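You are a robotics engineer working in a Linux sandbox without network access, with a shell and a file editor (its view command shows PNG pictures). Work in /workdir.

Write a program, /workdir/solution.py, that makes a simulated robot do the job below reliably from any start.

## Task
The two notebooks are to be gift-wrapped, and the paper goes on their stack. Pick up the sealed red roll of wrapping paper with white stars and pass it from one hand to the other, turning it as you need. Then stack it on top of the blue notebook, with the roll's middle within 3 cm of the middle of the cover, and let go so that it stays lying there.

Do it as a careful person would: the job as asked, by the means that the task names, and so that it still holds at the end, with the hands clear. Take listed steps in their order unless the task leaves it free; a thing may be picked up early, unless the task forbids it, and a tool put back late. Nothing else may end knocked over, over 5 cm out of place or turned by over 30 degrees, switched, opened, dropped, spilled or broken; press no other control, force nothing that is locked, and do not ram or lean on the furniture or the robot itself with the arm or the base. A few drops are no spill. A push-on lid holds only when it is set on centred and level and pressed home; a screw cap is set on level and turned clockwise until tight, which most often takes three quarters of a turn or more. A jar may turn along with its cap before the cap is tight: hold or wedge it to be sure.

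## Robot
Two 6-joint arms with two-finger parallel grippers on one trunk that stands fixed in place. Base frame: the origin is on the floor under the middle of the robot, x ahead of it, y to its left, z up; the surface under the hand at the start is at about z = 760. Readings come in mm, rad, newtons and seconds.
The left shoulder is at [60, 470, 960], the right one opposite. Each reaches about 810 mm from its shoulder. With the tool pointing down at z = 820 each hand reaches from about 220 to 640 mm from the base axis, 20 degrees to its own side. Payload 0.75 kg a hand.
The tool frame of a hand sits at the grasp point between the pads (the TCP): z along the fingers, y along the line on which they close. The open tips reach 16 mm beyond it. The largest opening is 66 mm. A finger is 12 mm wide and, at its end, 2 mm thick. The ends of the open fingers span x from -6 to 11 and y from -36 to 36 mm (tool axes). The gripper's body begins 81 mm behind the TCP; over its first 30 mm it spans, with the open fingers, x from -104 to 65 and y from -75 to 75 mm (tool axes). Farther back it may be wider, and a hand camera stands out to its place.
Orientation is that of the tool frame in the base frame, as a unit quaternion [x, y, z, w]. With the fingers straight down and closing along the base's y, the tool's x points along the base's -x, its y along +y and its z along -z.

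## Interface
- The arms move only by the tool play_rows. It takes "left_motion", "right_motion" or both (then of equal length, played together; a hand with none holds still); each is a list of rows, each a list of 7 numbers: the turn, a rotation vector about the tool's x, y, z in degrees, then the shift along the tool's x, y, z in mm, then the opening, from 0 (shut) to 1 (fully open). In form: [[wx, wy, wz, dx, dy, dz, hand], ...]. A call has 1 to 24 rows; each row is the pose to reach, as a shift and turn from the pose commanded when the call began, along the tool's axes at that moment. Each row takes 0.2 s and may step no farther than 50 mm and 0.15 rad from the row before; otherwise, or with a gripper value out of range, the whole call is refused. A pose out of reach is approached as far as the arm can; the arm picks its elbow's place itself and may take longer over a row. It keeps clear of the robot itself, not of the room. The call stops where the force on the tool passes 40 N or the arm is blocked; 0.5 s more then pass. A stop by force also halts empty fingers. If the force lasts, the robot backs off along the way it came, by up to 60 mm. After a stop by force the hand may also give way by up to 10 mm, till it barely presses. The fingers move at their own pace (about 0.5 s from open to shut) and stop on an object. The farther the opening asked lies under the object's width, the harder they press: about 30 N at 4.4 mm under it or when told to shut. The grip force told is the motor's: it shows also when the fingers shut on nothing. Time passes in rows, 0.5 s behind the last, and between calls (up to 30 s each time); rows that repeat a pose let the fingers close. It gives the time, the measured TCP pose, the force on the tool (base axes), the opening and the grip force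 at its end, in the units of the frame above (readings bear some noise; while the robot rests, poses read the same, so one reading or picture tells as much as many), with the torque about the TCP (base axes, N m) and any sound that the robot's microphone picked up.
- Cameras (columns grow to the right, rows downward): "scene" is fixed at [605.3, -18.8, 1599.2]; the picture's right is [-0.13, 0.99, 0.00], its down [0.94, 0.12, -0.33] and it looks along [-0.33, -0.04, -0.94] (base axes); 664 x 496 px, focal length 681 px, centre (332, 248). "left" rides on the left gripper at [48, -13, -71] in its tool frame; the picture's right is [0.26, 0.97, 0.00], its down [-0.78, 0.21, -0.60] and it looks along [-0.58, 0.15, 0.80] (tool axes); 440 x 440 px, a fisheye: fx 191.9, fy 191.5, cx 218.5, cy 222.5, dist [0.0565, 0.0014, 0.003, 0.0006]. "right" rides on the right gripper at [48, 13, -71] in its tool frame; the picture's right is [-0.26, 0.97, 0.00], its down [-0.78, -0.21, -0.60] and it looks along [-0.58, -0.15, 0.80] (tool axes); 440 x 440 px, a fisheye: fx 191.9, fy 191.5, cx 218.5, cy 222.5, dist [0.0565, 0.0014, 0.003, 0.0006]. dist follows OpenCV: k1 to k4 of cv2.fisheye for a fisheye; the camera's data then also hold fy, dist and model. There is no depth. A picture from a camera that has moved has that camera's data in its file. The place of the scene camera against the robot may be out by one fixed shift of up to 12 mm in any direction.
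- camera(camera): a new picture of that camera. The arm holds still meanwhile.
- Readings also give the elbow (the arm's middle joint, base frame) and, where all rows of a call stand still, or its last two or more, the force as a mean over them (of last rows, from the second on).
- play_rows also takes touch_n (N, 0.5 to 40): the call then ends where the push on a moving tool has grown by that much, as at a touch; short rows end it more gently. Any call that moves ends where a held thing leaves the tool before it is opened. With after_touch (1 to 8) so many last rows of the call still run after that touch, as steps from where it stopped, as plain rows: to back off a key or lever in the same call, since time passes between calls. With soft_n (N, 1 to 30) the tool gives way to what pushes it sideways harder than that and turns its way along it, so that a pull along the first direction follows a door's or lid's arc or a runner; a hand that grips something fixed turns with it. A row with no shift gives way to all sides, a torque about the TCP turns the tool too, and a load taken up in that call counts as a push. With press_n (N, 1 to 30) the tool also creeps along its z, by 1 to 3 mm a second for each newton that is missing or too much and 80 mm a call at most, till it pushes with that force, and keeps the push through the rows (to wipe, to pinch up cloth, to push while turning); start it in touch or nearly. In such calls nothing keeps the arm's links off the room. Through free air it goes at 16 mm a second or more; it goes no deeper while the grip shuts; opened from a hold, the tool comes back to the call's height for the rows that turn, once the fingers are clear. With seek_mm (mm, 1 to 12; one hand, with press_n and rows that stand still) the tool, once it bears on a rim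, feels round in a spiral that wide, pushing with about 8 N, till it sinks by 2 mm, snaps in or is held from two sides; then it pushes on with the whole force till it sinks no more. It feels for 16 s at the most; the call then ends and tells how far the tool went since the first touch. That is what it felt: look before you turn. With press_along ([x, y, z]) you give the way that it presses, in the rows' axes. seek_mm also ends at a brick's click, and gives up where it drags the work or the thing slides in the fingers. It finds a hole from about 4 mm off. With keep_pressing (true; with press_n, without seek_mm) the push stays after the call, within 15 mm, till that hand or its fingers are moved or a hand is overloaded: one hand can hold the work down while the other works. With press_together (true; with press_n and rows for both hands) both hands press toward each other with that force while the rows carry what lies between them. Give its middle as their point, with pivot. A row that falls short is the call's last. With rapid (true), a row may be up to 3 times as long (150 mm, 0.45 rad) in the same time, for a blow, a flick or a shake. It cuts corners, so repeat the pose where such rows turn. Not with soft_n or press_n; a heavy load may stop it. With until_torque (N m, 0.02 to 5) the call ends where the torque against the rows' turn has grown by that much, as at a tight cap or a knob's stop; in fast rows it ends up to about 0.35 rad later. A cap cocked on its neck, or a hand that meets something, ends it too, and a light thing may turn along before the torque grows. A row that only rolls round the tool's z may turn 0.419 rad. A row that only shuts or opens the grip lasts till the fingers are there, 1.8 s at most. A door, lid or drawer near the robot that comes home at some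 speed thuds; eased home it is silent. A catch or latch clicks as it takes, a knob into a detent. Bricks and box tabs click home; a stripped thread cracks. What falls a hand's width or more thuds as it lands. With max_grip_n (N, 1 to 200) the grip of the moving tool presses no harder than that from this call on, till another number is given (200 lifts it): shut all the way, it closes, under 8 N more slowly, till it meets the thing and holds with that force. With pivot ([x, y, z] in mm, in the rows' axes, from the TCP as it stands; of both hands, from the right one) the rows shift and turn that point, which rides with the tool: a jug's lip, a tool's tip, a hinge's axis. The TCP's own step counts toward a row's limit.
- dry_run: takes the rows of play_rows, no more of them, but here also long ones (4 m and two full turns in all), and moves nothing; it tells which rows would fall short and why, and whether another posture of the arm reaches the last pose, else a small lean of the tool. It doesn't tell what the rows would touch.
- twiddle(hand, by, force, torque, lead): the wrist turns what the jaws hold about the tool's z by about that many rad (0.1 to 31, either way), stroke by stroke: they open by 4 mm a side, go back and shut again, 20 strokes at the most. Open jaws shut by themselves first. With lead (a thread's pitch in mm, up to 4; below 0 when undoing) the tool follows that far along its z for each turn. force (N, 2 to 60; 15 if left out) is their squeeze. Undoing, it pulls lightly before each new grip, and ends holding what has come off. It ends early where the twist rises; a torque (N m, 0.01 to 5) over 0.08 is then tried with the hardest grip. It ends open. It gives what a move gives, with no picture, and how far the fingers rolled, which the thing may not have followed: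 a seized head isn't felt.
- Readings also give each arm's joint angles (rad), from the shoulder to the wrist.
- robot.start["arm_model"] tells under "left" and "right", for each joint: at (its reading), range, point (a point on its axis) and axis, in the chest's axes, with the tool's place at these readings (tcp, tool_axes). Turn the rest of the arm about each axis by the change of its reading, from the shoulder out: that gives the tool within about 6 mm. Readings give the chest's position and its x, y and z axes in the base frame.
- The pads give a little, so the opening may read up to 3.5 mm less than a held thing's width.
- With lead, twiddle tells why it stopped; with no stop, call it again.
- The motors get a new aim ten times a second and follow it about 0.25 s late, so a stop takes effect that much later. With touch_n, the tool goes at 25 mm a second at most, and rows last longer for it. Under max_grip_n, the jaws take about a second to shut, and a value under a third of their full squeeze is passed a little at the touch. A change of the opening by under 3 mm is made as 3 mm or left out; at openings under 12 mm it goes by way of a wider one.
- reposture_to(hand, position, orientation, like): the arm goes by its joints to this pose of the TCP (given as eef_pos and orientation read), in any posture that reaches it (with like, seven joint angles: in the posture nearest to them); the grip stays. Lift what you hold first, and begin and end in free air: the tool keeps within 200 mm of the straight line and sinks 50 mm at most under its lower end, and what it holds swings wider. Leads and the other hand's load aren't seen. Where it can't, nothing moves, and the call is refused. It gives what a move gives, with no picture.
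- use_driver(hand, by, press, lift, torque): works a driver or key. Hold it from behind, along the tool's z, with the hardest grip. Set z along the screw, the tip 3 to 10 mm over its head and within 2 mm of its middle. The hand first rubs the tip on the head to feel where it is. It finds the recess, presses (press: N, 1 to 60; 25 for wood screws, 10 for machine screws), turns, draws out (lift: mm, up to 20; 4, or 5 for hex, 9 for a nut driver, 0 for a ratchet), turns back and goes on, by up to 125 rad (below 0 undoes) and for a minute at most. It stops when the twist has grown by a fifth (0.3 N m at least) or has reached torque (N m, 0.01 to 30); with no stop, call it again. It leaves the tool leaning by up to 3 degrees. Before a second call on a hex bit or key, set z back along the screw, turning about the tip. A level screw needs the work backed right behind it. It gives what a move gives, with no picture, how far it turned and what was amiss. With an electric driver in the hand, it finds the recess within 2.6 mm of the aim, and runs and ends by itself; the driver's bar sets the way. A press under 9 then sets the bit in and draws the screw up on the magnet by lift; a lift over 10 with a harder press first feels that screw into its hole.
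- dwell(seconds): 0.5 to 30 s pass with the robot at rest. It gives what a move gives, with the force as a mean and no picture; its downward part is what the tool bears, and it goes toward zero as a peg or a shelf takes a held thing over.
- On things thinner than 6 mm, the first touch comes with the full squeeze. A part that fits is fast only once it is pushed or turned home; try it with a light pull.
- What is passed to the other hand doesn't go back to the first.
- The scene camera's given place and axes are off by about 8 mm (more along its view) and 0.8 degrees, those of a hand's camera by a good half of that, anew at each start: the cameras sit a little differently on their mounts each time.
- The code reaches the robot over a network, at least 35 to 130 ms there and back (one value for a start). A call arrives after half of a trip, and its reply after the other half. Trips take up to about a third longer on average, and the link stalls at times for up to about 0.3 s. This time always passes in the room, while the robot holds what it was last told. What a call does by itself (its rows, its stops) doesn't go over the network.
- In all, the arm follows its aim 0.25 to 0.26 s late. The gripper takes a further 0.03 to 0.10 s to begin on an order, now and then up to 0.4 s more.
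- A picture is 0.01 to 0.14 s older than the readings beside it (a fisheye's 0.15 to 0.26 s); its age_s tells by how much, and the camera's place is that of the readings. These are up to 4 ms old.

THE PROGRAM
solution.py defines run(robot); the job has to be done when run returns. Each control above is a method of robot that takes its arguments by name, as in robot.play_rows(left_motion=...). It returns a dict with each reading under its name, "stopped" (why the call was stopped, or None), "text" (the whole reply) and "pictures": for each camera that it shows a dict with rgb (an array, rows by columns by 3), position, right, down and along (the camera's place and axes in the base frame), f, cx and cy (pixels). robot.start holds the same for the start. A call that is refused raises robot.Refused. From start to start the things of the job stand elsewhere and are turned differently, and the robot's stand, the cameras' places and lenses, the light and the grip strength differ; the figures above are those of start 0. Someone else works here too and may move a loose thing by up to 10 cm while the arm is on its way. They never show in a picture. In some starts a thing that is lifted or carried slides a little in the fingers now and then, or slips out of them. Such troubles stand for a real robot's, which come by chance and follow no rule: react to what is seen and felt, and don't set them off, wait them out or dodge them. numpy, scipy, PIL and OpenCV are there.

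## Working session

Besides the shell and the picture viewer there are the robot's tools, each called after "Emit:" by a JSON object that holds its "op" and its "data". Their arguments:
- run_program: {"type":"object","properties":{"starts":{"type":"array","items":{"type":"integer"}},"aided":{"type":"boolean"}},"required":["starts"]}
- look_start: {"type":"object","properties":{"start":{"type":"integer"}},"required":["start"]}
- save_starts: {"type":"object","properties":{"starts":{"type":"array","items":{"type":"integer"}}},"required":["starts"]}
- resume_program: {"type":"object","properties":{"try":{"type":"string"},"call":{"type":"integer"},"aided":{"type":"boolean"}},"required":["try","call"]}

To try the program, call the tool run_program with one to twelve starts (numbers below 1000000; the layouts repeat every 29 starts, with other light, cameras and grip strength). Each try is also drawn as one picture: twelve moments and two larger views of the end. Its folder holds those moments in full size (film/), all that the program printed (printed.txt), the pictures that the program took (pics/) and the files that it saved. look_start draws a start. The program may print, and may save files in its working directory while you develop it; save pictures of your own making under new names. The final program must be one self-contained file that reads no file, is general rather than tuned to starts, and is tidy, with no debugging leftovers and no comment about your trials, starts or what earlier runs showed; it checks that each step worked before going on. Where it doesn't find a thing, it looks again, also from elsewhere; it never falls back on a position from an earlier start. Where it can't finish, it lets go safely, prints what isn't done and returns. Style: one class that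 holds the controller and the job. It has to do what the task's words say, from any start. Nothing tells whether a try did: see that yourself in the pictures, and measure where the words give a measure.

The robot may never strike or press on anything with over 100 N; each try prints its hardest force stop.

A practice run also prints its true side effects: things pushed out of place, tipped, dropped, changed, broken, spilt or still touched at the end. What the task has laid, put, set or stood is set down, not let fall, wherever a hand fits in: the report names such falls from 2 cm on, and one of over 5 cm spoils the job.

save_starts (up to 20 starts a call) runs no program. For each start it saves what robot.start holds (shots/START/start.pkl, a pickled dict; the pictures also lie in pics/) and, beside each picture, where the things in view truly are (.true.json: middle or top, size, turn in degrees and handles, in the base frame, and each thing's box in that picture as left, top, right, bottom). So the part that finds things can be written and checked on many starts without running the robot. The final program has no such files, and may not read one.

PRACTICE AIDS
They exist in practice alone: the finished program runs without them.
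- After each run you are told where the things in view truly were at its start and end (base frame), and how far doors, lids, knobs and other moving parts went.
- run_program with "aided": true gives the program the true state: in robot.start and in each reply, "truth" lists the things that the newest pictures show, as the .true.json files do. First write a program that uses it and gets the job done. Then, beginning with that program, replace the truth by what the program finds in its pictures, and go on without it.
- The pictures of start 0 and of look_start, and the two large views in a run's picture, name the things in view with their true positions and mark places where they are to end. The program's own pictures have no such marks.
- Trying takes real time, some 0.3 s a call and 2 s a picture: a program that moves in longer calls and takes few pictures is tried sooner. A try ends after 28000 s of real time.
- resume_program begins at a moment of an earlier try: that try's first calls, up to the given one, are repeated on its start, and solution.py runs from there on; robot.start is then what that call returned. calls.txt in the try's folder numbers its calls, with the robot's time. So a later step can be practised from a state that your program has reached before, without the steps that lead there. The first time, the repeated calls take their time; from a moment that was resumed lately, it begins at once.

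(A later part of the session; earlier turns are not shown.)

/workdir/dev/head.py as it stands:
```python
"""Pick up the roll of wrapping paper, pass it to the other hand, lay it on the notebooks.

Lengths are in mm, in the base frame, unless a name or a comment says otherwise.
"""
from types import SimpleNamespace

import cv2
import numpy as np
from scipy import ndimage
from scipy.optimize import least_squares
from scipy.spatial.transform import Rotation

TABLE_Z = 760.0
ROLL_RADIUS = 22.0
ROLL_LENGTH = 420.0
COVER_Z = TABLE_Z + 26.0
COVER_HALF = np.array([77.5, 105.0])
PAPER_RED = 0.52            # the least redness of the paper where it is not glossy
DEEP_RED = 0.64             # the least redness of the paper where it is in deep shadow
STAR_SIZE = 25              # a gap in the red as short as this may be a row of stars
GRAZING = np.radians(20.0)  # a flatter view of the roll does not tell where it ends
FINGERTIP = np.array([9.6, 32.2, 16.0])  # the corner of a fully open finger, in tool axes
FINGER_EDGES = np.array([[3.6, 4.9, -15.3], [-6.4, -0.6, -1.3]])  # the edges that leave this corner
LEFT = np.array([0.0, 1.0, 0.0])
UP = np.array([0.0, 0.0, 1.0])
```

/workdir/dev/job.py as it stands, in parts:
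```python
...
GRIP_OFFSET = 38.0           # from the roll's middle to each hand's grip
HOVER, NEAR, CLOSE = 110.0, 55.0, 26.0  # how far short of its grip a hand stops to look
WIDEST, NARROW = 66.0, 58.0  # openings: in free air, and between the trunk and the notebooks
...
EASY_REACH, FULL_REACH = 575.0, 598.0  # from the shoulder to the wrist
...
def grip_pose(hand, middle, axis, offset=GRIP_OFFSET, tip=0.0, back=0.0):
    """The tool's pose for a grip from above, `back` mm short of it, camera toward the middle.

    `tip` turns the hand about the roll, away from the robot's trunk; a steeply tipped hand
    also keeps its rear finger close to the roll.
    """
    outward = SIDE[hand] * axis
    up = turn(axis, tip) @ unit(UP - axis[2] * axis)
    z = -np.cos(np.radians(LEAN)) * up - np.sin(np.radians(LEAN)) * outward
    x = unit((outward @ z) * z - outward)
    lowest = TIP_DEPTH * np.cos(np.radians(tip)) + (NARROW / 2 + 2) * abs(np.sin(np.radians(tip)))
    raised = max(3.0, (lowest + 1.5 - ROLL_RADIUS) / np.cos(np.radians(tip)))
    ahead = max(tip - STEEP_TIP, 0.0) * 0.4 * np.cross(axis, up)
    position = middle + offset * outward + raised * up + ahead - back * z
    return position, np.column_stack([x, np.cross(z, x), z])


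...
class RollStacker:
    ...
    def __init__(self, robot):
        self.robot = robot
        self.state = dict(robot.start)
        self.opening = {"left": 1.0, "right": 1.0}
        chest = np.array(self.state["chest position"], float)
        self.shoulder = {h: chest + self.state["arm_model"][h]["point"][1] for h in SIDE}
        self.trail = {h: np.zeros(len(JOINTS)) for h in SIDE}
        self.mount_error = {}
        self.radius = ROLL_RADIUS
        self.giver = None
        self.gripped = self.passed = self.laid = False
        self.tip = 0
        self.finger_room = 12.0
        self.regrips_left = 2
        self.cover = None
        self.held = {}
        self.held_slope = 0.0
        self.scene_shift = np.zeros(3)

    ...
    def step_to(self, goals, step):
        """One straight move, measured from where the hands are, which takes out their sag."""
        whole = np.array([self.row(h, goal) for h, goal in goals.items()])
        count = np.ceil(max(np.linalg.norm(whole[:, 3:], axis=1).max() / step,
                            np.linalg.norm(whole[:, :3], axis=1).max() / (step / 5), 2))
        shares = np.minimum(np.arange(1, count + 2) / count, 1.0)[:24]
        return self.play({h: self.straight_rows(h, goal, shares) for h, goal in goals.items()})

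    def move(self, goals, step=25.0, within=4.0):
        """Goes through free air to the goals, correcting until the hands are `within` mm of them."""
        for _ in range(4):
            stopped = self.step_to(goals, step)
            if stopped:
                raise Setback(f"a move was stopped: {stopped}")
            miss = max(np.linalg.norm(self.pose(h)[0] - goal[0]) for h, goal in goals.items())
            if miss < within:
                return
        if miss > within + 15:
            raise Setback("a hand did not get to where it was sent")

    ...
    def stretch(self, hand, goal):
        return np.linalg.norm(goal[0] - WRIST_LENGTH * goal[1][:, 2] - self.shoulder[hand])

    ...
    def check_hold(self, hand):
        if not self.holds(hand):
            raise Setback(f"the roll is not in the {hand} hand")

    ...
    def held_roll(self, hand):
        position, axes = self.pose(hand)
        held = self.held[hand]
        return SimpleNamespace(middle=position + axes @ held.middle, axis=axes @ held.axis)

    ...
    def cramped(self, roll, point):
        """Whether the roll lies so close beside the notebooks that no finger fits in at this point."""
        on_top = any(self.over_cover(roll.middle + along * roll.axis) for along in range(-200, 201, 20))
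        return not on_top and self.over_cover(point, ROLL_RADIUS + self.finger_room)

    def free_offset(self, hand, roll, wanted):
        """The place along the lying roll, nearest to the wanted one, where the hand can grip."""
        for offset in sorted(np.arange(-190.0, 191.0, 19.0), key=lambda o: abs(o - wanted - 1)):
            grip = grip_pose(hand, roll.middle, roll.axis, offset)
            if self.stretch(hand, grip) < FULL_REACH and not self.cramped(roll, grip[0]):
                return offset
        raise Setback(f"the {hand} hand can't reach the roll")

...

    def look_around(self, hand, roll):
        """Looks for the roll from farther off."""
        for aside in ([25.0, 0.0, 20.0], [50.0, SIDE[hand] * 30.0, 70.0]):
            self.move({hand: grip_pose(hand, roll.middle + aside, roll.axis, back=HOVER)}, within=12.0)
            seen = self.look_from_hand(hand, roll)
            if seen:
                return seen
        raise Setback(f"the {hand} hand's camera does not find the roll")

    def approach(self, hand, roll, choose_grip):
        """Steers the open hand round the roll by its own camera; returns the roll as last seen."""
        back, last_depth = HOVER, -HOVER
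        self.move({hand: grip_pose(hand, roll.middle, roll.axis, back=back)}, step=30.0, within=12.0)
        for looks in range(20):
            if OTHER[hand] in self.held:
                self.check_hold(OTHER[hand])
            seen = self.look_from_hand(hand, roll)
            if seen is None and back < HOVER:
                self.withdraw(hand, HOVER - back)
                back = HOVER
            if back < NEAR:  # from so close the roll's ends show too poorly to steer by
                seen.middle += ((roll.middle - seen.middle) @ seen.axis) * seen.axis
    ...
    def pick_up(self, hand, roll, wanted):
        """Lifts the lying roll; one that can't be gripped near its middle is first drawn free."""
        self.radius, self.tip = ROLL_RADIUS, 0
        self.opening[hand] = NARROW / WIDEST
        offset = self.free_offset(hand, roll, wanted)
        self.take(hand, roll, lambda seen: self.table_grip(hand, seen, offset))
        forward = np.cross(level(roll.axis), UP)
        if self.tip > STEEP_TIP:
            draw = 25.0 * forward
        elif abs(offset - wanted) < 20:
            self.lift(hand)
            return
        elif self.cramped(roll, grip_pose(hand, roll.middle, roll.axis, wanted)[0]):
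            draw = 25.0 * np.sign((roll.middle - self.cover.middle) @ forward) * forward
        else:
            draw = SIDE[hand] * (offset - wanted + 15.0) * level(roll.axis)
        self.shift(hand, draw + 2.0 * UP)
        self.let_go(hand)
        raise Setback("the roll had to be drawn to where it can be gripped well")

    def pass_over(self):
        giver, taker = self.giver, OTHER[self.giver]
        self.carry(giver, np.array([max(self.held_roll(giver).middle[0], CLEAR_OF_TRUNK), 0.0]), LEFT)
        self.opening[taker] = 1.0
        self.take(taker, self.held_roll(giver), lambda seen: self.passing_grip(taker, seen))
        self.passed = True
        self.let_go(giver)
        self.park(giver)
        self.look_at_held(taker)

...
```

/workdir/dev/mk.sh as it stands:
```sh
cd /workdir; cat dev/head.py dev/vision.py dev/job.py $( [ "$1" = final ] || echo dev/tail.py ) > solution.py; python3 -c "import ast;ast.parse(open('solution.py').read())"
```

Emit:
{"op": "run_program", "data": {"starts": [2001,2002,2004,2006,2009,2011,2014,2017,2019,2020], "aided": true}}

```text
start 2001: the program ran to its end; ended at 108 s after 93 calls; force stops 0; side effects: none; picture: runs/020_start2001/film.png
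truly, at the start (base frame, mm): sealed wrapping paper roll middle [301.0, -141.0, 782.0], turned -90.0 degrees; notebook middle [461.0, -20.0, 779.0], turned 0.0 degrees; notebook middle [461.0, -20.0, 766.0], turned 0.0 degrees; bonbon charm middle [564.0, -210.0, 763.0], turned -117.0 degrees; striped card middle [675.0, -396.0, 760.0], its own corners [[525.0, -286.0, 760.0], [523.0, -500.0, 760.0], [820.0, -504.0, 760.0], [822.0, -289.0, 760.0]], 100% lying open; punch ram middle [760.0, 270.0, 793.0], slid to -0.0 (shut 0.0, open 10.0); punch lever middle [774.0, 270.0, 809.0], turned to -0.0 degrees (shut 0.0, open 12.0); paper strip middle [770.0, 200.0, 760.0], its own corners [[698.0, 236.0, 760.0], [693.0, 177.0, 760.0], [842.0, 163.0, 760.0], [847.0, 223.0, 760.0]], 100% lying open
truly, at the end (base frame, mm): sealed wrapping paper roll middle [463.0, -21.0, 808.0], turned -90.0 degrees; notebook middle [461.0, -20.0, 779.0], turned 0.0 degrees; bonbon charm middle [564.0, -210.0, 763.0], turned -117.0 degrees; striped card middle [675.0, -396.0, 760.0], its own corners [[525.0, -286.0, 760.0], [523.0, -500.0, 760.0], [820.0, -504.0, 760.0], [822.0, -289.0, 760.0]], 100% lying open; notebook middle [461.0, -20.0, 766.0], turned 0.0 degrees
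truly, parts that move: punch ram slides from 0 (shut) to 10 (open) mm: -0 at the start, -0 to -0 on the way, -0 at the end; punch lever turns from 0 (shut) to 12 (open) degrees: -0 at the start, -0 to -0 on the way, -0 at the end
FAULT drop_taker
mount {'left': array([ 5.3, -0.8, -8.9]), 'right': array([-5.3,  1. ,  6.1])} 4
Looking again: the roll is not in the left hand.
Done: the roll lies on the notebook, 3 mm from its middle.

start 2002: the program ran to its end; ended at 110 s after 99 calls; force stops 0; side effects: none; picture: runs/020_start2002/film.png
truly, at the start (base frame, mm): sealed wrapping paper roll middle [249.0, 47.0, 782.0], turned -90.0 degrees; notebook middle [450.0, 114.0, 779.0], turned 0.0 degrees; notebook middle [450.0, 114.0, 766.0], turned 0.0 degrees; bonbon charm middle [554.0, -75.0, 763.0], turned -117.0 degrees; punch ram middle [710.0, 220.0, 793.0], slid to -0.0 (shut 0.0, open 10.0); punch lever middle [724.0, 220.0, 809.0], turned to -0.0 degrees (shut 0.0, open 12.0); circle punch middle [731.0, 220.0, 782.0], turned -90.0 degrees; paper strip middle [720.0, 150.0, 760.0], its own corners [[648.0, 186.0, 760.0], [643.0, 127.0, 760.0], [792.0, 114.0, 760.0], [797.0, 173.0, 760.0]], 100% lying open
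truly, at the end (base frame, mm): sealed wrapping paper roll middle [459.0, 117.0, 808.0], turned -85.0 degrees; notebook middle [450.0, 114.0, 779.0], turned 0.0 degrees; notebook middle [450.0, 114.0, 766.0], turned 0.0 degrees; striped card middle [625.0, -445.0, 760.0], its own corners [[475.0, -336.0, 760.0], [473.0, -550.0, 760.0], [770.0, -554.0, 760.0], [772.0, -339.0, 760.0]], 100% lying open; ruler middle [664.0, -455.0, 761.0], turned -91.0 degrees; bonbon charm middle [554.0, -75.0, 763.0], turned -117.0 degrees; graphite pencil middle [707.0, -413.0, 764.0], turned 106.0 degrees
truly, parts that move: punch ram slides from 0 (shut) to 10 (open) mm: -0 at the start, -0 to -0 on the way, -0 at the end; punch lever turns from 0 (shut) to 12 (open) degrees: -0 at the start, -0 to -0 on the way, -0 at the end
FAULT drop_giver
mount {'left': array([-2.9,  6.2,  0.9]), 'right': array([-0.6, -0.1,  3.6])} 4
Looking again: the roll is not in the right hand.
Done: the roll lies on the notebook, 6 mm from its middle.

start 2004: the program ran to its end; ended at 101 s after 88 calls; force stops 0; side effects: none; picture: runs/020_start2004/film.png
truly, at the start (base frame, mm): sealed wrapping paper roll middle [247.0, 8.0, 782.0], turned -90.0 degrees; notebook middle [450.0, 136.0, 779.0], turned 0.0 degrees; notebook middle [450.0, 136.0, 766.0], turned 0.0 degrees; bonbon charm middle [554.0, -54.0, 763.0], turned -117.0 degrees; punch ram middle [710.0, 320.0, 793.0], slid to -0.0 (shut 0.0, open 10.0); punch lever middle [724.0, 320.0, 809.0], turned to -0.0 degrees (shut 0.0, open 12.0); circle punch middle [731.0, 320.0, 782.0], turned -90.0 degrees; paper strip middle [720.0, 250.0, 760.0], its own corners [[648.0, 286.0, 760.0], [643.0, 227.0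, 760.0], [792.0, 213.0, 760.0], [797.0, 273.0, 760.0]], 100% lying open
truly, at the end (base frame, mm): sealed wrapping paper roll middle [447.0, 131.0, 808.0], turned -90.0 degrees; notebook middle [450.0, 136.0, 779.0], turned 0.0 degrees; notebook middle [450.0, 136.0, 766.0], turned 0.0 degrees; striped card middle [625.0, -346.0, 760.0], its own corners [[475.0, -236.0, 760.0], [473.0, -450.0, 760.0], [770.0, -454.0, 760.0], [772.0, -239.0, 760.0]], 100% lying open; creasing pen middle [560.0, -624.0, 765.0], turned 6.0 degrees; ruler middle [664.0, -355.0, 761.0], turned -91.0 degrees; paper burnisher middle [551.0, -685.0, 763.0], turned -4.0 degrees; bonbon charm middle [554.0, -54.0, 763.0], turned -117.0 degrees; graphite pencil middle [707.0, -313.0, 764.0], turned 106.0 degrees
truly, parts that move: punch ram slides from 0 (shut) to 10 (open) mm: -0 at the start, -0 to -0 on the way, -0 at the end; punch lever turns from 0 (shut) to 12 (open) degrees: -0 at the start, -0 to -0 on the way, -0 at the end
FAULT drop_giver
mount {'left': array([-4.1,  0.8,  0.6]), 'right': array([-2.7,  0.4,  5.8])} 4
Looking again: the roll is not in the right hand.
Done: the roll lies on the notebook, 6 mm from its middle.

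start 2006: the program ran to its end; ended at 110 s after 98 calls; force stops 0; side effects: none; picture: runs/020_start2006/film.png
truly, at the start (base frame, mm): sealed wrapping paper roll middle [235.0, 46.0, 782.0], turned -90.0 degrees; notebook middle [372.0, 30.0, 779.0], turned 0.0 degrees; notebook middle [372.0, 30.0, 766.0], turned 0.0 degrees; bonbon charm middle [476.0, -160.0, 763.0], turned -117.0 degrees; punch ram middle [710.0, 320.0, 793.0], slid to -0.0 (shut 0.0, open 10.0); punch lever middle [724.0, 320.0, 809.0], turned to -0.0 degrees (shut 0.0, open 12.0); paper strip middle [720.0, 250.0, 760.0], its own corners [[648.0, 286.0, 760.0], [643.0, 227.0, 760.0], [792.0, 213.0, 760.0], [797.0, 273.0, 760.0]], 100% lying open; circle punch middle [731.0, 320.0, 782.0], turned -90.0 degrees; striped card middle [625.0, -346.0, 760.0], its own corners [[475.0, -236.0, 760.0], [473.0, -450.0, 760.0], [770.0, -454.0, 760.0], [772.0, -239.0, 760.0]], 100% lying open
truly, at the end (base frame, mm): sealed wrapping paper roll middle [374.0, 32.0, 808.0], turned -87.0 degrees; notebook middle [375.0, 33.0, 779.0], turned 0.0 degrees; bonbon charm middle [476.0, -160.0, 763.0], turned -117.0 degrees; striped card middle [625.0, -346.0, 760.0], its own corners [[475.0, -236.0, 760.0], [473.0, -450.0, 760.0], [770.0, -454.0, 760.0], [772.0, -239.0, 760.0]], 100% lying open; notebook middle [372.0, 30.0, 766.0], turned 0.0 degrees; ruler middle [664.0, -355.0, 761.0], turned -91.0 degrees; punch ram middle [710.0, 320.0, 793.0], slid to -0.0 (shut 0.0, open 10.0); punch lever middle [724.0, 320.0, 809.0], turned to -0.0 degrees (shut 0.0, open 12.0); graphite pencil middle [707.0, -313.0, 764.0], turned 106.0 degrees
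truly, parts that move: punch ram slides from 0 (shut) to 10 (open) mm: -0 at the start, -0 to -0 on the way, -0 at the end; punch lever turns from 0 (shut) to 12 (open) degrees: -0 at the start, -0 to -0 on the way, -0 at the end
FAULT drop_pass
mount {'left': array([-8.2,  3.4,  8. ]), 'right': array([-3.7, -1.8,  0.5])} 4
Looking again: the roll is not in the right hand.
Done: the roll lies on the notebook, 2 mm from its middle.

start 2009: the program ran to its end; ended at 75 s after 66 calls; force stops 0; side effects: none; picture: runs/020_start2009/film.png
truly, at the start (base frame, mm): sealed wrapping paper roll middle [239.0, -31.0, 782.0], turned -90.0 degrees; notebook middle [450.0, 112.0, 779.0], turned 0.0 degrees; notebook middle [450.0, 112.0, 766.0], turned 0.0 degrees; punch ram middle [710.0, 270.0, 793.0], slid to -0.0 (shut 0.0, open 10.0); punch lever middle [724.0, 270.0, 809.0], turned to -0.0 degrees (shut 0.0, open 12.0); bonbon charm middle [554.0, -78.0, 763.0], turned -117.0 degrees; circle punch middle [731.0, 270.0, 782.0], turned -90.0 degrees; paper strip middle [720.0, 200.0, 760.0], its own corners [[648.0, 236.0, 760.0], [643.0, 177.0, 760.0], [792.0, 163.0, 760.0], [797.0, 223.0, 760.0]], 100% lying open
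truly, at the end (base frame, mm): sealed wrapping paper roll middle [450.0, 116.0, 808.0], turned -86.0 degrees; notebook middle [450.0, 112.0, 779.0], turned 0.0 degrees; notebook middle [450.0, 112.0, 766.0], turned 0.0 degrees; striped card middle [625.0, -396.0, 760.0], its own corners [[475.0, -286.0, 760.0], [473.0, -500.0, 760.0], [770.0, -504.0, 760.0], [772.0, -289.0, 760.0]], 100% lying open; ruler middle [664.0, -405.0, 761.0], turned -91.0 degrees; bonbon charm middle [554.0, -78.0, 763.0], turned -117.0 degrees; graphite pencil middle [707.0, -363.0, 764.0], turned 106.0 degrees
truly, parts that move: punch ram slides from 0 (shut) to 10 (open) mm: -0 at the start, -0 to -0 on the way, -0 at the end; punch lever turns from 0 (shut) to 12 (open) degrees: -0 at the start, -0 to -0 on the way, -0 at the end
FAULT cover
mount {'left': array([ 4.6,  0.2, -2.4]), 'right': array([-2.4, -1.4,  4.5])} 4
offset [ 6.3 99.8  0. ]
Done: the roll lies on the notebook, 4 mm from its middle.

start 2011: the program ran to its end; ended at 77 s after 68 calls; force stops 0; side effects: none; picture: runs/020_start2011/film.png
truly, at the start (base frame, mm): sealed wrapping paper roll middle [279.0, -110.0, 782.0], turned -90.0 degrees; notebook middle [450.0, 58.0, 779.0], turned 0.0 degrees; notebook middle [450.0, 58.0, 766.0], turned 0.0 degrees; bonbon charm middle [554.0, -132.0, 763.0], turned -117.0 degrees; punch ram middle [710.0, 220.0, 793.0], slid to -0.0 (shut 0.0, open 10.0); punch lever middle [724.0, 220.0, 809.0], turned to -0.0 degrees (shut 0.0, open 12.0); paper strip middle [720.0, 150.0, 760.0], its own corners [[648.0, 186.0, 760.0], [643.0, 127.0, 760.0], [792.0, 113.0, 760.0], [797.0, 173.0, 760.0]], 100% lying open
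truly, at the end (base frame, mm): sealed wrapping paper roll middle [452.0, 58.0, 808.0], turned -91.0 degrees; notebook middle [450.0, 58.0, 779.0], turned 0.0 degrees; striped card middle [625.0, -446.0, 760.0], its own corners [[475.0, -336.0, 760.0], [473.0, -550.0, 760.0], [770.0, -554.0, 760.0], [772.0, -339.0, 760.0]], 100% lying open; notebook middle [450.0, 58.0, 766.0], turned 0.0 degrees; bonbon charm middle [554.0, -132.0, 763.0], turned -117.0 degrees; ruler middle [664.0, -455.0, 761.0], turned -91.0 degrees
truly, parts that move: punch ram slides from 0 (shut) to 10 (open) mm: -0 at the start, -0 to -0 on the way, -0 at the end; punch lever turns from 0 (shut) to 12 (open) degrees: -0 at the start, -0 to -0 on the way, -0 at the end
FAULT cover
mount {'left': array([-4.7,  3.4, 11.3]), 'right': array([-5.3, -1.1,  3.2])} 4
offset [  -0.4 -100.     0. ]
Done: the roll lies on the notebook, 2 mm from its middle.

start 2014: the program ran to its end; ended at 122 s after 100 calls; force stops 0; side effects: none; picture: runs/020_start2014/film.png
truly, at the start (base frame, mm): sealed wrapping paper roll middle [292.0, 140.0, 782.0], turned -90.0 degrees; notebook middle [450.0, 99.0, 779.0], turned 0.0 degrees; notebook middle [450.0, 99.0, 766.0], turned 0.0 degrees; punch ram middle [710.0, 220.0, 793.0], slid to -0.0 (shut 0.0, open 10.0); punch lever middle [724.0, 220.0, 809.0], turned to -0.0 degrees (shut 0.0, open 12.0); circle punch middle [731.0, 220.0, 782.0], turned -90.0 degrees; paper strip middle [720.0, 150.0, 760.0], its own corners [[648.0, 186.0, 760.0], [643.0, 127.0, 760.0], [792.0, 114.0, 760.0], [797.0, 173.0, 760.0]], 100% lying open; bonbon charm middle [554.0, -90.0, 763.0], turned -117.0 degrees
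truly, at the end (base frame, mm): sealed wrapping paper roll middle [454.0, 102.0, 808.0], turned -88.0 degrees; notebook middle [450.0, 99.0, 779.0], turned 0.0 degrees; notebook middle [450.0, 99.0, 766.0], turned 0.0 degrees; striped card middle [625.0, -445.0, 760.0], its own corners [[475.0, -336.0, 760.0], [473.0, -550.0, 760.0], [770.0, -554.0, 760.0], [772.0, -339.0, 760.0]], 100% lying open; ruler middle [664.0, -455.0, 761.0], turned -91.0 degrees; bonbon charm middle [554.0, -90.0, 763.0], turned -117.0 degrees; graphite pencil middle [707.0, -413.0, 764.0], turned 106.0 degrees
truly, parts that move: punch ram slides from 0 (shut) to 10 (open) mm: -0 at the start, -0 to -0 on the way, -0 at the end; punch lever turns from 0 (shut) to 12 (open) degrees: -0 at the start, -0 to -0 on the way, -0 at the end
FAULT drop_pass
mount {'left': array([-1.9, -2.2,  2.2]), 'right': array([ 5.4,  2.3, -3. ])} 4
Looking again: the roll is not in the right hand.
Done: the roll lies on the notebook, 3 mm from its middle.

start 2017: the program ran to its end; ended at 115 s after 103 calls; force stops 0; side effects: none; picture: runs/020_start2017/film.png
truly, at the start (base frame, mm): sealed wrapping paper roll middle [319.0, 103.0, 782.0], turned -90.0 degrees; notebook middle [500.0, 45.0, 779.0], turned 0.0 degrees; notebook middle [500.0, 45.0, 766.0], turned 0.0 degrees; bonbon charm middle [604.0, -145.0, 763.0], turned -117.0 degrees
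truly, at the end (base frame, mm): sealed wrapping paper roll middle [502.0, 47.0, 808.0], turned -89.0 degrees; notebook middle [500.0, 45.0, 779.0], turned 0.0 degrees; striped card middle [675.0, -395.0, 760.0], its own corners [[525.0, -286.0, 760.0], [523.0, -500.0, 760.0], [820.0, -504.0, 760.0], [822.0, -289.0, 760.0]], 100% lying open; bonbon charm middle [604.0, -145.0, 763.0], turned -117.0 degrees; notebook middle [500.0, 45.0, 766.0], turned 0.0 degrees
truly, parts that move: punch ram slides from 0 (shut) to 10 (open) mm: -0 at the start, -0 to -0 on the way, -0 at the end; punch lever turns from 0 (shut) to 12 (open) degrees: -0 at the start, -0 to -0 on the way, -0 at the end
FAULT drop_over
mount {'left': array([-2.2,  0.9, -8. ]), 'right': array([-5. ,  3.4,  0.5])} 4
Looking again: the roll is not in the left hand.
Done: the roll lies on the notebook, 2 mm from its middle.

start 2019: the program ran to its end; ended at 109 s after 102 calls; force stops 1, the hardest at 40 N; side effects: none; picture: runs/020_start2019/film.png
truly, at the start (base frame, mm): sealed wrapping paper roll middle [248.0, -28.0, 782.0], turned -90.0 degrees; notebook middle [450.0, 16.0, 779.0], turned 0.0 degrees; bonbon charm middle [554.0, -174.0, 763.0], turned -117.0 degrees; notebook middle [450.0, 16.0, 766.0], turned 0.0 degrees; striped card middle [625.0, -396.0, 760.0], its own corners [[475.0, -286.0, 760.0], [473.0, -500.0, 760.0], [770.0, -504.0, 760.0], [772.0, -289.0, 760.0]], 100% lying open; ruler middle [664.0, -405.0, 761.0], turned -91.0 degrees; graphite pencil middle [707.0, -363.0, 764.0], turned 106.0 degrees
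truly, at the end (base frame, mm): sealed wrapping paper roll middle [455.0, 10.0, 808.0], turned -94.0 degrees; notebook middle [451.0, 16.0, 779.0], turned 0.0 degrees; bonbon charm middle [554.0, -174.0, 763.0], turned -117.0 degrees; striped card middle [625.0, -396.0, 760.0], its own corners [[475.0, -286.0, 760.0], [473.0, -500.0, 760.0], [770.0, -504.0, 760.0], [772.0, -289.0, 760.0]], 100% lying open; ruler middle [664.0, -405.0, 761.0], turned -91.0 degrees; notebook middle [450.0, 16.0, 766.0], turned 0.0 degrees; graphite pencil middle [707.0, -363.0, 764.0], turned 106.0 degrees
truly, parts that move: punch ram slides from 0 (shut) to 10 (open) mm: -0 at the start, -0 to -0 on the way, -0 at the end; punch lever turns from 0 (shut) to 12 (open) degrees: -0 at the start, -0 to -0 on the way, -0 at the end
FAULT drop_over
mount {'left': array([-0.1, -4.7,  0.8]), 'right': array([-4. ,  0.2,  7.8])} 4
Looking again: a move was stopped: stopped in row 1 (left hand): the force on the tool passed its limit at 40 N (the readings are from after the stop); the commanded pose is now the measured one.
Done: the roll lies on the notebook, 6 mm from its middle.

start 2020: the program ran to its end; ended at 207 s after 144 calls; force stops 0; side effects: none; picture: runs/020_start2020/film.png
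truly, at the start (base frame, mm): sealed wrapping paper roll middle [252.0, 24.0, 782.0], turned -90.0 degrees; notebook middle [373.0, -20.0, 779.0], turned 0.0 degrees; bonbon charm middle [477.0, -210.0, 763.0], turned -117.0 degrees; notebook middle [373.0, -20.0, 766.0], turned 0.0 degrees; striped card middle [625.0, -396.0, 760.0], its own corners [[475.0, -286.0, 760.0], [473.0, -500.0, 760.0], [770.0, -504.0, 760.0], [772.0, -289.0, 760.0]], 100% lying open; ruler middle [664.0, -405.0, 761.0], turned -91.0 degrees; graphite pencil middle [707.0, -363.0, 764.0], turned 106.0 degrees; punch ram middle [710.0, 270.0, 793.0], slid to -0.0 (shut 0.0, open 10.0); punch lever middle [724.0, 270.0, 809.0], turned to -0.0 degrees (shut 0.0, open 12.0)
truly, at the end (base frame, mm): sealed wrapping paper roll middle [593.0, -11.0, 782.0], turned -88.0 degrees; notebook middle [373.0, -20.0, 779.0], turned 0.0 degrees; bonbon charm middle [468.0, -212.0, 763.0], turned -104.0 degrees; striped card middle [625.0, -396.0, 760.0], its own corners [[475.0, -286.0, 760.0], [473.0, -500.0, 760.0], [770.0, -504.0, 760.0], [772.0, -289.0, 760.0]], 100% lying open; ruler middle [664.0, -405.0, 761.0], turned -91.0 degrees; notebook middle [373.0, -20.0, 766.0], turned 0.0 degrees; graphite pencil middle [707.0, -363.0, 764.0], turned 106.0 degrees
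truly, parts that move: punch ram slides from 0 (shut) to 10 (open) mm: -0 at the start, -0 to -0 on the way, -0 at the end; punch lever turns from 0 (shut) to 12 (open) degrees: -0 at the start, -0 to -0 on the way, -0 at the end
FAULT drop_over
mount {'left': array([ 1.9, -2.5,  4.8]), 'right': array([-0.6,  0.1,  2.3])} 4
Looking again: the roll is not in the right hand.
Looking again: a hand did not get to where it was sent.
Looking again: a hand did not get to where it was sent.
Looking again: a hand did not get to where it was sent.
Looking again: a hand did not get to where it was sent.
Looking again: a hand did not get to where it was sent.
Looking again: a hand did not get to where it was sent.
Looking again: a hand did not get to where it was sent.
Looking again: a hand did not get to where it was sent.
Looking again: a hand did not get to where it was sent.
Not done: the roll has not been laid on the middle of the notebook.
```

```bash
cd /workdir && grep -n -A28 FIRE runs/020_start2019/dev.txt | cut -c1-230 | head -50; echo ------; grep -n -A60 FIRE runs/020_start2020/dev.txt | cut -c1-260 | head -75
```

```text
56:44.2 FIRE drop_over
57-48.0       play left 14 [   0.5 -184.5   -5.8] [] -> [437.7  65.2 836. ] F [-14.   10.4   0.7] w 36.5 32.9  
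58-48.0         miss left [-0.9  1.9 -1.1] 0.6
59-48.0   held left off -51.0 foot [-0.1  0.4  0.2] lean 25.3 w 36.5 32.9 d36.9 roll [437.9  14.3 839. ] [ 0.6 -3.6] T[433  14 827] y-92 t1
60-49.4       play left 2 [0. 0. 0.] [] -> [438.8  64.2 837.7] F [-13.2   9.5   2.2] w 65.9 0.2  
61-50.8       play left 3 [0. 0. 0.] [] -> [441.8  62.2 841.9] F [ 4.  -3.2  6.3] w 33.0 31.4  
62-52.0       play left 3 [ 4.1 -3.5  7.6] [] -> [446.2  56.  842.5] F [-10.3   7.9  10.6] w 32.8 31.2  
63-52.0         miss left [-0.8 -0.4  5.2] 0.6
64-53.7       play left 3 [-3.3 -1.2  4.1] [] -> [448.   53.6 845.2] F [-11.    9.5  13.1] w 28.3 31.3  
65-53.7         miss left [ 1.  -2.8  7.9] 0.9
66-54.9       play left 3 [-11.3   2.5   7.4] [] -> [448.2  53.4 845. ] F [ 0.8 -1.3 21.2] w 28.1 29.9  
67-54.9         miss left [ 1.2 -3.   7.7] 0.9
68-56.1       play left 3 [-6.2  0.8  5.2] [] -> [448.7  53.5 844.8] F [ 1.3 -2.4 25.2] w 28.1 30.9  
69-56.1         miss left [ 1.7 -2.9  7.5] 1.2
70-56.1   held left off -51.0 foot [-0.1  0.4  0.2] lean 25.3 w 28.1 30.9 d36.9 roll [448.4   2.6 848.2] [ 0.  -4.1] T[444   5 808] y-92 t1
71-56.1   scene cover [445.1  19.4 786. ] shift [ 18.2 -11.4   0. ] off 15.8 T[444   5 808] y-92 t1 [[450.0, 16.0, 779.0]]
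72-57.7       play left 3 [ -4.9 -16.5   1.6] [] -> [457.6  51.9 844.6] F [-19.2  10.7  26.4] w 28.1 30.5  
73-57.7         miss left [-5.8 -7.   7.3] 0.8
74-58.9       play left 3 [-13.4  -4.    5.4] [] -> [459.   52.2 844. ] F [-7.1 -3.5 32.1] w 28.6 31.0  
75-58.9         miss left [-4.4 -6.7  6.7] 1.0
76-59.6       play left 3 [-9.2 -4.3  2.6] [] -> [466.   54.9 849.8] F [-1.4  1.   6.4] w 0.0 25.8 stopped in row 1 (left hand): the force on the tool passed its limit at 40 N (the readings 
77-59.6         miss left [ 2.6 -4.  12.5] 1.7
78-59.6 FREE
79-61.6       play left 5 [0. 0. 0.] [] -> [466.3  55.4 849.9] F [ 3.2 -3.9  3.3] w 65.7 0.0  
80-63.2       play left 5 [ 21.1  -5.4 -28.9] [] -> [466.7  54.5 862.4] F [-0.9 -0.1 -8.6] w 65.7 0.0  
81-63.2         miss left [ 0.4 -0.9  0.5] 0.3
82-64.8       play left 5 [ -5.    3.7 -27.3] [] -> [464.7  69.9 888.6] F [ 15.  -12.2  -4.7] w 65.7 0.2  
83-64.8         miss left [-1.  -0.4  0.7] 0.4
84-66.4       play left 5 [  0.2  -1.6 -80. ] [] -> [462.4 111.5 953.9] F [ 0.1 -0.6 -8.1] w 65.7 0.0  
------
56:44.4 FIRE drop_over
57-47.6       play right 11 [-23.  140.7   5.4] [] -> [401.5 -63.6 842.5] F [-6.2 -5.   3. ] w 36.4 33.0  
58-47.6         miss right [-2.1  2.9  1. ] 0.9
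59-47.6   held right off 41.8 foot [-0.5 -0.1  1.1] lean 25.2 w 36.4 33.0 d37.1 roll [402.1 -21.8 841.3] [-1. -0.] T[398 -15 842] y-89 t1
60-49.0       play right 2 [0. 0. 0.] [] -> [402.5 -63.3 843.2] F [-9.4 -7.7  1.7] w 65.5 0.1  
61-50.4       play right 3 [0. 0. 0.] [] -> [403.4 -62.4 845.3] F [-5.1 -3.3  4.7] w 0.0 25.8  
62-51.6       play right 3 [ -5.6 -24.9 -13.4] [] -> [377.9 -74.9 838.5] F [12.6 11.1 -5.1] w 0.0 26.1  
63-51.6         miss right [-1.1 -0.7 -3.2] 0.2
64-51.6   held right off 41.8 foot [-0.5 -0.1  1.1] lean 25.2 w 0.0 26.1 d37.1 roll [378.6 -33.1 836.6] [-1.1 -1. ] T[398 -15 842] y-89 t1
65-51.6 FREE
66-54.4       play right 5 [0. 0. 0.] [] -> [377.9 -74.5 838.4] F [4.8 3.7 0.9] w 66.1 0.1  
67-55.8       play right 4 [  8.8   2.  -13.3] [] -> [377.5 -75.2 850.1] F [ 0.6  0.9 -9.2] w 66.1 0.1  
68-55.8         miss right [-0.4 -0.7 -0.3] 0.4
69-57.4       play right 5 [ -5.   -1.2 -28. ] [] -> [377.6 -86.5 878.1] F [10.8 11.5 -6.3] w 66.1 0.1  
70-57.4         miss right [0.  0.3 0.3] 0.3
71-59.0       play right 5 [  3.9   2.5 -82.8] [] -> [ 375.6 -119.7  952.1] F [-1.   0.8 -8.9] w 66.1 0.0  
72-59.0         miss right [-1.1 -0.   1.4] 0.1
73-61.6       play left 10 [-6.5  3.5 16.7] [] -> [309.5 367.7 957.3] F [-0.9  1.6  5.8] w 65.8 0.1  
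74-61.6       play right 10 [-224.6  -64.6 -109.8] [] -> [ 309.7 -367.8  964.6] F [12.9  2.7 -0.3] w 66.1 0.1  
75-61.6         miss left [-0.5 -0.3 -5.7] 1.1
76-61.6         miss right [-0.3  0.2  1.6] 1.6
77-61.6 survey roll [605.2  -6.4 782.2] [1.1 0. ] 1 cover [382.6 -13.  786. ] T[593 -11 782] y-88 t120 [[373.0, -20.0, 779.0], [373.0, -20.0, 766.0]]
78-65.4       play right 15 [205.9 292.8 213.6] [] -> [ 582.2 -110.1  869.5] F [ 0.4 -1.2  1.4] w 58.0 0.0  ['right hand out of reach, approached as far as the arm can: row 14 (row 14: joint 2 at its end (1 is at the shoulder); short by 29.0 mm and 0.0 rad)']
79-65.4         miss right [-24.5 -19.3 -15.4] 2.0
80-66.2       play right 3 [ 32.2  28.4 -20.4] [] -> [ 584.4 -108.8  877.5] F [-8.4 -5.4  1. ] w 58.0 0.0  ['right hand out of reach, approached as far as the arm can: row 1 (row 1: joint 2 at its end (1 is at the shoulder); short by 17.0 mm and 0.017 rad)']
81-66.2         miss right [-22.3 -18.   -7.4] 1.0
82-67.2       play right 3 [19.2 22.5  0.2] [] -> [ 585.1 -107.5  880.5] F [-7.4 -4.   2.7] w 58.0 0.0  ['right hand out of reach, approached as far as the arm can: row 1 (row 1: joint 2 at its end (1 is at the shoulder); short by 14.0 mm and 0.0 rad)']
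83-67.2         miss right [-21.6 -16.7  -4.4] 0.4
84-68.0       play right 3 [16.6 21.9  2.7] [] -> [ 584.2 -108.   875.3] F [-4.9 -4.4  2.8] w 58.0 0.1  ['right hand out of reach, approached as far as the arm can: row 1 (row 1: joint 2 at its end (1 is at the shoulder); short by 13.0 mm and 0.017 rad)']
85-68.0         miss right [-22.5 -17.2  -9.6] 1.0
86-68.0 FREE
87-70.0       play right 5 [0. 0. 0.] [] -> [ 581.3 -109.5  856. ] F [ 7.3  3.4 -6.2] w 66.1 0.0  
88-71.6       play right 5 [  4.8  -0.5 -11. ] [] -> [ 579.7 -111.   862.9] F [13.   5.8 -4.6] w 66.1 0.0  
89-71.6         miss right [-1.6 -1.5 -5.1] 0.5
90-72.3       play right 6 [  1.4   2.5 -35.1] [] -> [ 579.4 -111.2  862.1] F [14.2  6.6 -3.7] w 66.1 0.1  ['right hand out of reach, approached as far as the arm can: row 1 (row 1: the arm is stretched; short by 10.0 mm and 0.0 rad)']
91-72.3         miss right [ -3.3  10.3 -33.4] 0.7
92-73.5       play right 6 [   2.2   -0.1 -114.8] [] -> [ 578.8 -130.9  913.8] F [-1.4  0.2 -5.1] w 66.1 0.1  ['right hand out of reach, approached as far as the arm can: row 3 (row 3: the arm is stretched; short by 8.0 mm and 0.0 rad)']
93-73.5         miss right [ -7.6  22.4 -55. ] 0.7
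94-77.1       play left 14 [  8.1  -3.3 -18.1] [] -> [311.2 368.3 967.5] F [ 4.1  1.3 -5.2] w 65.8 0.1  
95-77.1       play right 14 [-198.  -274.6 -123.9] [] -> [ 313.8 -369.6  969.1] F [12.1  2.3  0. ] w 66.1 0.1  
96-77.1         miss left [1.2 0.3 4.5] 0.6
97-77.1         miss right [ 3.8 -1.6  6.1] 2.8
98-77.1 survey roll [605.2  -6.4 782.2] [1.1 0. ] 1 cover [382.6 -13.  786. ] T[593 -11 782] y-88 t120 [[373.0, -20.0, 779.0], [373.0, -20.0, 766.0]]
99-80.9       play right 15 [196.8 286.7 225.8] [] -> [ 585.5 -113.4  876.6] F [-6.  -3.3  1.3] w 58.0 0.0  ['right hand out of reach, approached as far as the arm can: row 14 (row 14: joint 2 at its end (1 is at the shoulder); short by 28.0 mm and 0.0 rad)']
100-80.9         miss right [-21.2 -22.6  -8.3] 1.4
101-81.7       play right 3 [ 32.2  26.3 -10.3] [] -> [ 586.8 -112.7  880.9] F [-1.6 -1.8  2.7] w 58.0 0.0  ['right hand out of reach, approached as far as the arm can: row 1 (row 1: joint 2 at its end (1 is at the shoulder); short by 16.0 mm and 0.017 rad)']
102-81.7         miss right [-19.9 -21.9  -4. ] 0.8
103-82.5       play right 3 [21.3 20.3  5.1] [] -> [ 585.9 -111.8  878.3] F [-7.9 -4.6  1.8] w 58.0 0.0  ['right hand out of reach, approached as far as the arm can: row 1 (row 1: the arm is stretched; short by 15.0 mm and 0.017 rad)']
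104-82.5         miss right [-20.8 -21.   -6.6] 1.0
105-83.3       play right 3 [21.6 21.1  2.2] [] -> [ 585.3 -112.   876.6] F [-6.1 -3.6  2.5] w 58.0 0.0  ['right hand out of reach, approached as far as the arm can: row 1 (row 1: joint 2 at its end (1 is at the shoulder); short by 14.0 mm and 0.0 rad)']
106-83.3         miss right [-21.4 -21.2  -8.3] 1.3
107-83.3 FREE
108-85.5       play right 5 [0. 0. 0.] [] -> [ 585.2 -112.3  875.4] F [ 3.5  1.2 -0.1] w 66.1 0.1  
109-87.1       play right 5 [-3.1 -1.9  4.5] [] -> [ 581.3 -113.3  860.7] F [ 0.9 -0.5 -1.8] w 66.1 0.1  
110-87.1         miss right [ -3.9  -1.  -26.7] 2.0
111-88.1       play right 8 [ 18.1   3.5 -74.5] [] -> [ 582.4 -113.1  887. ] F [-7.7 -3.1  1.2] w 66.1 0.1  ['right hand out of reach, approached as far as the arm can: row 2 (row 2: the arm is stretched; short by 19.0 mm and 0.017 rad)']
112-88.1         miss right [ -3.5  11.5 -27.8] 0.4
113-89.2       play right 6 [   0.1    2.5 -110.1] [] -> [ 581.2 -133.   903. ] F [-0.9  0.1 -5.8] w 66.1 0.0  ['right hand out of reach, approached as far as the arm can: row 3 (row 3: the arm is stretched; short by 23.0 mm and 0.0 rad)']
114-89.2         miss right [ -6.7  24.3 -84.7] 2.4
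115-92.8       play left 14 [-8.3  4.6 16.5] [] -> [309.  368.2 958. ] F [1.9 0.6 6.3] w 65.8 0.1  
116-92.8       play right 14 [-197.8 -279.8 -135. ] [] -> [ 309.3 -373.2  972.2] F [11.9  1.7 -1.7] w 66.1 0.0  
```

View /workdir/runs/020_start2020/film.png

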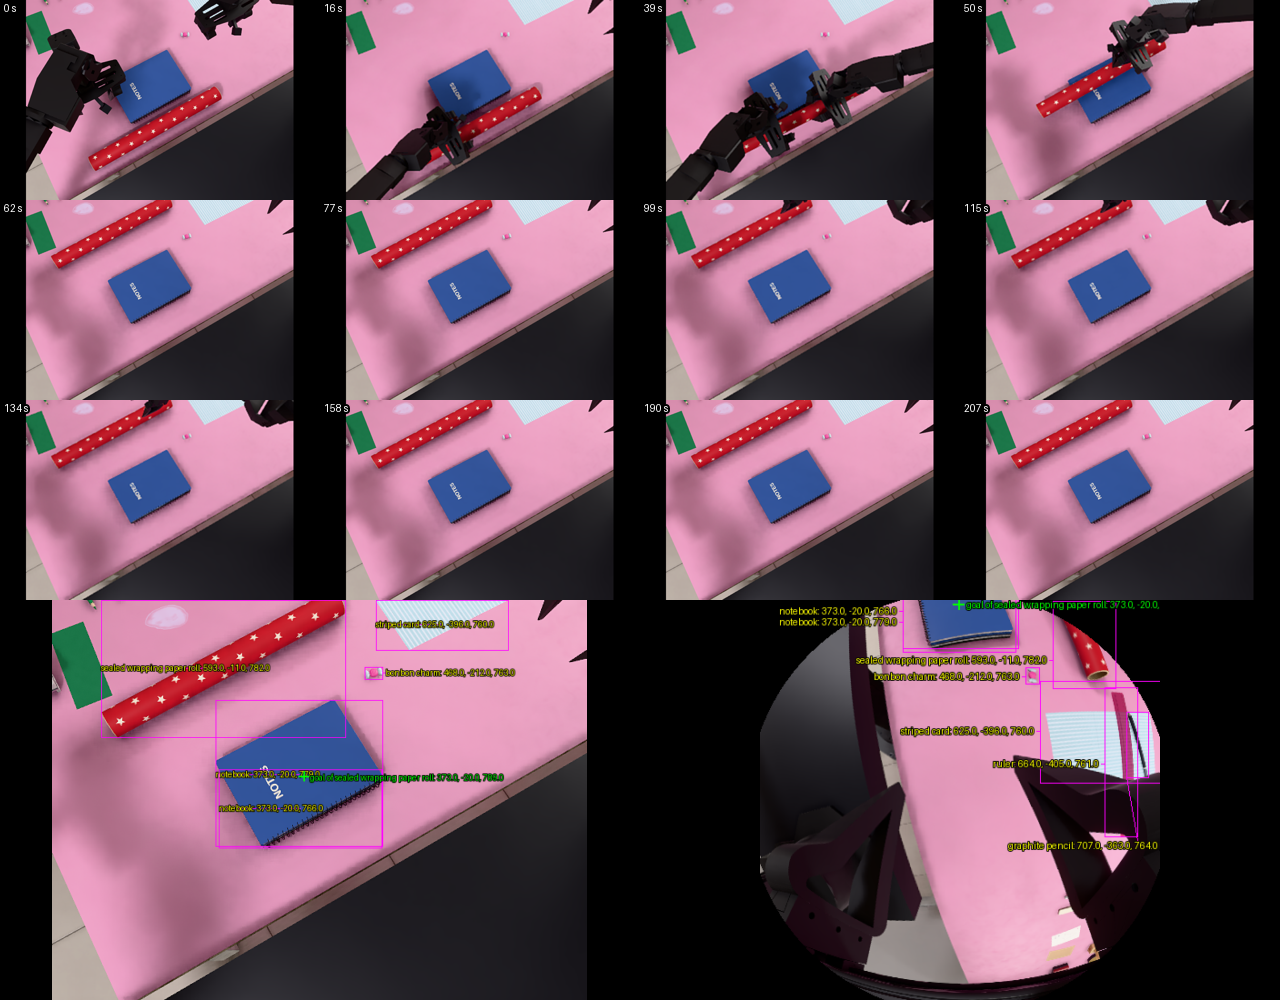

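```bash
cd /workdir && python3 - <<'EOF'
def sub(path, pairs):
    s=open(path).read()
    for a,b in pairs:
        assert s.count(a)==1,(a,s.count(a))
        s=s.replace(a,b)
    open(path,'w').write(s)
sub('dev/job.py',[
("""        for _ in range(4):
            stopped = self.step_to(goals, step)
""","""        for _ in range(4):
            for hand in self.held:
                self.check_hold(hand)
            stopped = self.step_to(goals, step)
"""),
("""    def free_offset(self, hand, roll, wanted):
        \"\"\"The place along the lying roll, nearest to the wanted one, where the hand can grip.\"\"\"
        for offset in sorted(np.arange(-190.0, 191.0, 19.0), key=lambda o: abs(o - wanted - 1)):
            grip = grip_pose(hand, roll.middle, roll.axis, offset)
            if self.stretch(hand, grip) < FULL_REACH and not self.cramped(roll, grip[0]):
                return offset
""","""    def free_grip(self, hand, roll, wanted):
        \"\"\"The offset nearest to the wanted one where the hand can grip, and the tip to reach it.\"\"\"
        for offset in sorted(np.arange(-190.0, 191.0, 19.0), key=lambda o: abs(o - wanted - 1)):
            for tip in (0, -18):
                grip = grip_pose(hand, roll.middle, roll.axis, offset, tip)
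                if self.stretch(hand, grip) < FULL_REACH and not self.cramped(roll, grip[0]):
                    return offset, tip
"""),
("""        back, last_depth = HOVER, -HOVER
        self.move({hand: grip_pose(hand, roll.middle, roll.axis, back=back)}, step=30.0, within=12.0)
""","""        back, last_depth = HOVER, -HOVER
"""),
("""    def look_around(self, hand, roll):
        \"\"\"Looks for the roll from farther off.\"\"\"
""","""    def hover(self, hand, roll, **grip):
        self.move({hand: grip_pose(hand, roll.middle, roll.axis, back=HOVER, **grip)}, 30.0, within=12.0)

    def look_around(self, hand, roll):
        \"\"\"Looks for the roll from farther off.\"\"\"
"""),
("""        \"\"\"Steers the open hand round the roll by its own camera; returns the roll as last seen.\"\"\"
""","""        \"\"\"Steers the hovering hand round the roll by its own camera; returns the roll as last seen.\"\"\"
"""),
("""        self.radius, self.tip = ROLL_RADIUS, 0
        self.opening[hand] = NARROW / WIDEST
        offset = self.free_offset(hand, roll, wanted)
""","""        self.radius = ROLL_RADIUS
        self.opening[hand] = NARROW / WIDEST
        offset, self.tip = self.free_grip(hand, roll, wanted)
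        self.hover(hand, roll, offset=max(offset, GRIP_OFFSET), tip=self.tip)
"""),
("""        self.opening[taker] = 1.0
""","""        self.opening[taker] = 1.0
        self.hover(taker, self.held_roll(giver))
"""),
("""    `tip` turns the hand about the roll, away from the robot's trunk; a steeply tipped hand
    also keeps its rear finger close to the roll.
""","""    `tip` turns the hand about the roll: away from the robot's trunk or, below zero, toward it
    for a longer reach. A steeply tipped hand also keeps its rear finger close to the roll.
"""),
])
EOF
awk 'length>104{print FILENAME": "FNR": "length}' dev/job.py; sh dev/mk.sh; grep -n . runs/020_start2020/calls.txt | sed -n 50,66p | cut -c1-120
```

```text
dev/job.py: 387: 105
50:50 55.8 s play_rows
51:51 57.4 s play_rows
52:52 59.0 s play_rows
53:53 61.6 s play_rows
54:54 61.6 s camera
55:55 65.4 s play_rows
56:56 66.2 s play_rows
57:57 67.2 s play_rows
58:58 68.0 s play_rows
59:59 70.0 s play_rows
60:60 71.6 s play_rows
61:61 72.3 s play_rows
62:62 73.5 s play_rows
63:63 77.1 s play_rows
64:64 77.2 s camera
65:65 80.9 s play_rows
66:66 81.7 s play_rows
```

```bash
cd /workdir && sed -i 's/"""Steers the hovering hand round the roll by its own camera; returns the roll as last seen."""/"""Steers the hovering hand round the roll by its camera; returns the roll as last seen."""/' dev/job.py && sh dev/mk.sh && echo ok
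```

```text
ok
```

Emit:
{"op": "resume_program", "data": {"try": "020_start2020", "call": 53, "aided": true}}

```text
start 2020: the program ran to its end; ended at 463 s after 311 calls; force stops 14, the hardest at 40 N; side effects: wrapping red was dropped, not set down; wrapping red went back to the first hand; picture: runs/021_start2020/film.png
truly, at the start (base frame, mm): sealed wrapping paper roll middle [252.0, 24.0, 782.0], turned -90.0 degrees; notebook middle [373.0, -20.0, 779.0], turned 0.0 degrees; bonbon charm middle [477.0, -210.0, 763.0], turned -117.0 degrees; notebook middle [373.0, -20.0, 766.0], turned 0.0 degrees; striped card middle [625.0, -396.0, 760.0], its own corners [[475.0, -286.0, 760.0], [473.0, -500.0, 760.0], [770.0, -504.0, 760.0], [772.0, -289.0, 760.0]], 100% lying open; ruler middle [664.0, -405.0, 761.0], turned -91.0 degrees; graphite pencil middle [707.0, -363.0, 764.0], turned 106.0 degrees; punch ram middle [710.0, 270.0, 793.0], slid to -0.0 (shut 0.0, open 10.0); punch lever middle [724.0, 270.0, 809.0], turned to -0.0 degrees (shut 0.0, open 12.0)
truly, at the end (base frame, mm): sealed wrapping paper roll middle [625.0, 38.0, 782.0], turned -91.0 degrees; notebook middle [373.0, -20.0, 779.0], turned 0.0 degrees; bonbon charm middle [468.0, -212.0, 763.0], turned -104.0 degrees; striped card middle [625.0, -396.0, 760.0], its own corners [[475.0, -286.0, 760.0], [473.0, -500.0, 760.0], [770.0, -504.0, 760.0], [772.0, -289.0, 760.0]], 100% lying open; notebook middle [373.0, -20.0, 766.0], turned 0.0 degrees; ruler middle [664.0, -405.0, 761.0], turned -91.0 degrees; graphite pencil middle [707.0, -363.0, 764.0], turned 106.0 degrees
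truly, parts that move: punch ram slides from 0 (shut) to 10 (open) mm: -0 at the start, -0 to -0 on the way, -0 at the end; punch lever turns from 0 (shut) to 12 (open) degrees: -0 at the start, -0 to -0 on the way, -0 at the end
mount {'left': array([ 2.1, -2.8,  4.2]), 'right': array([-0.3,  0.2,  2.3])} 4
Looking again: a move was stopped: stopped in row 6 (left hand): the force on the tool passed its limit at 40 N (the readings are from after the stop); the commanded pose is now the measured one.
Looking again: a move was stopped: stopped in row 5 (left hand): the force on the tool passed its limit at 40 N (the readings are from after the stop); the commanded pose is now the measured one.
Looking again: a move was stopped: stopped in row 4 (left hand): the force on the tool passed its limit at 40 N (the readings are from after the stop); the commanded pose is now the measured one.
Looking again: a move was stopped: stopped in row 5 (left hand): the force on the tool passed its limit at 40 N (the readings are from after the stop); the commanded pose is now the measured one.
Looking again: a move was stopped: stopped in row 5 (left hand): the force on the tool passed its limit at 40 N (the readings are from after the stop); the commanded pose is now the measured one.
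Looking again: a move was stopped: stopped in row 6 (left hand): the force on the tool passed its limit at 40 N (the readings are from after the stop); the commanded pose is now the measured one.
Looking again: a move was stopped: stopped in row 4 (left hand): the force on the tool passed its limit at 40 N (the readings are from after the stop); the commanded pose is now the measured one.
Looking again: a move was stopped: stopped in row 4 (left hand): the force on the tool passed its limit at 40 N (the readings are from after the stop); the commanded pose is now the measured one.
Looking again: the roll had to be drawn to where it can be gripped well.
Looking again: a move was stopped: stopped in row 4 (left hand): the force on the tool passed its limit at 40 N (the readings are from after the stop); the commanded pose is now the measured one.
Not done: the roll has not been passed to the other hand and has not been laid on the middle of the notebook.
```

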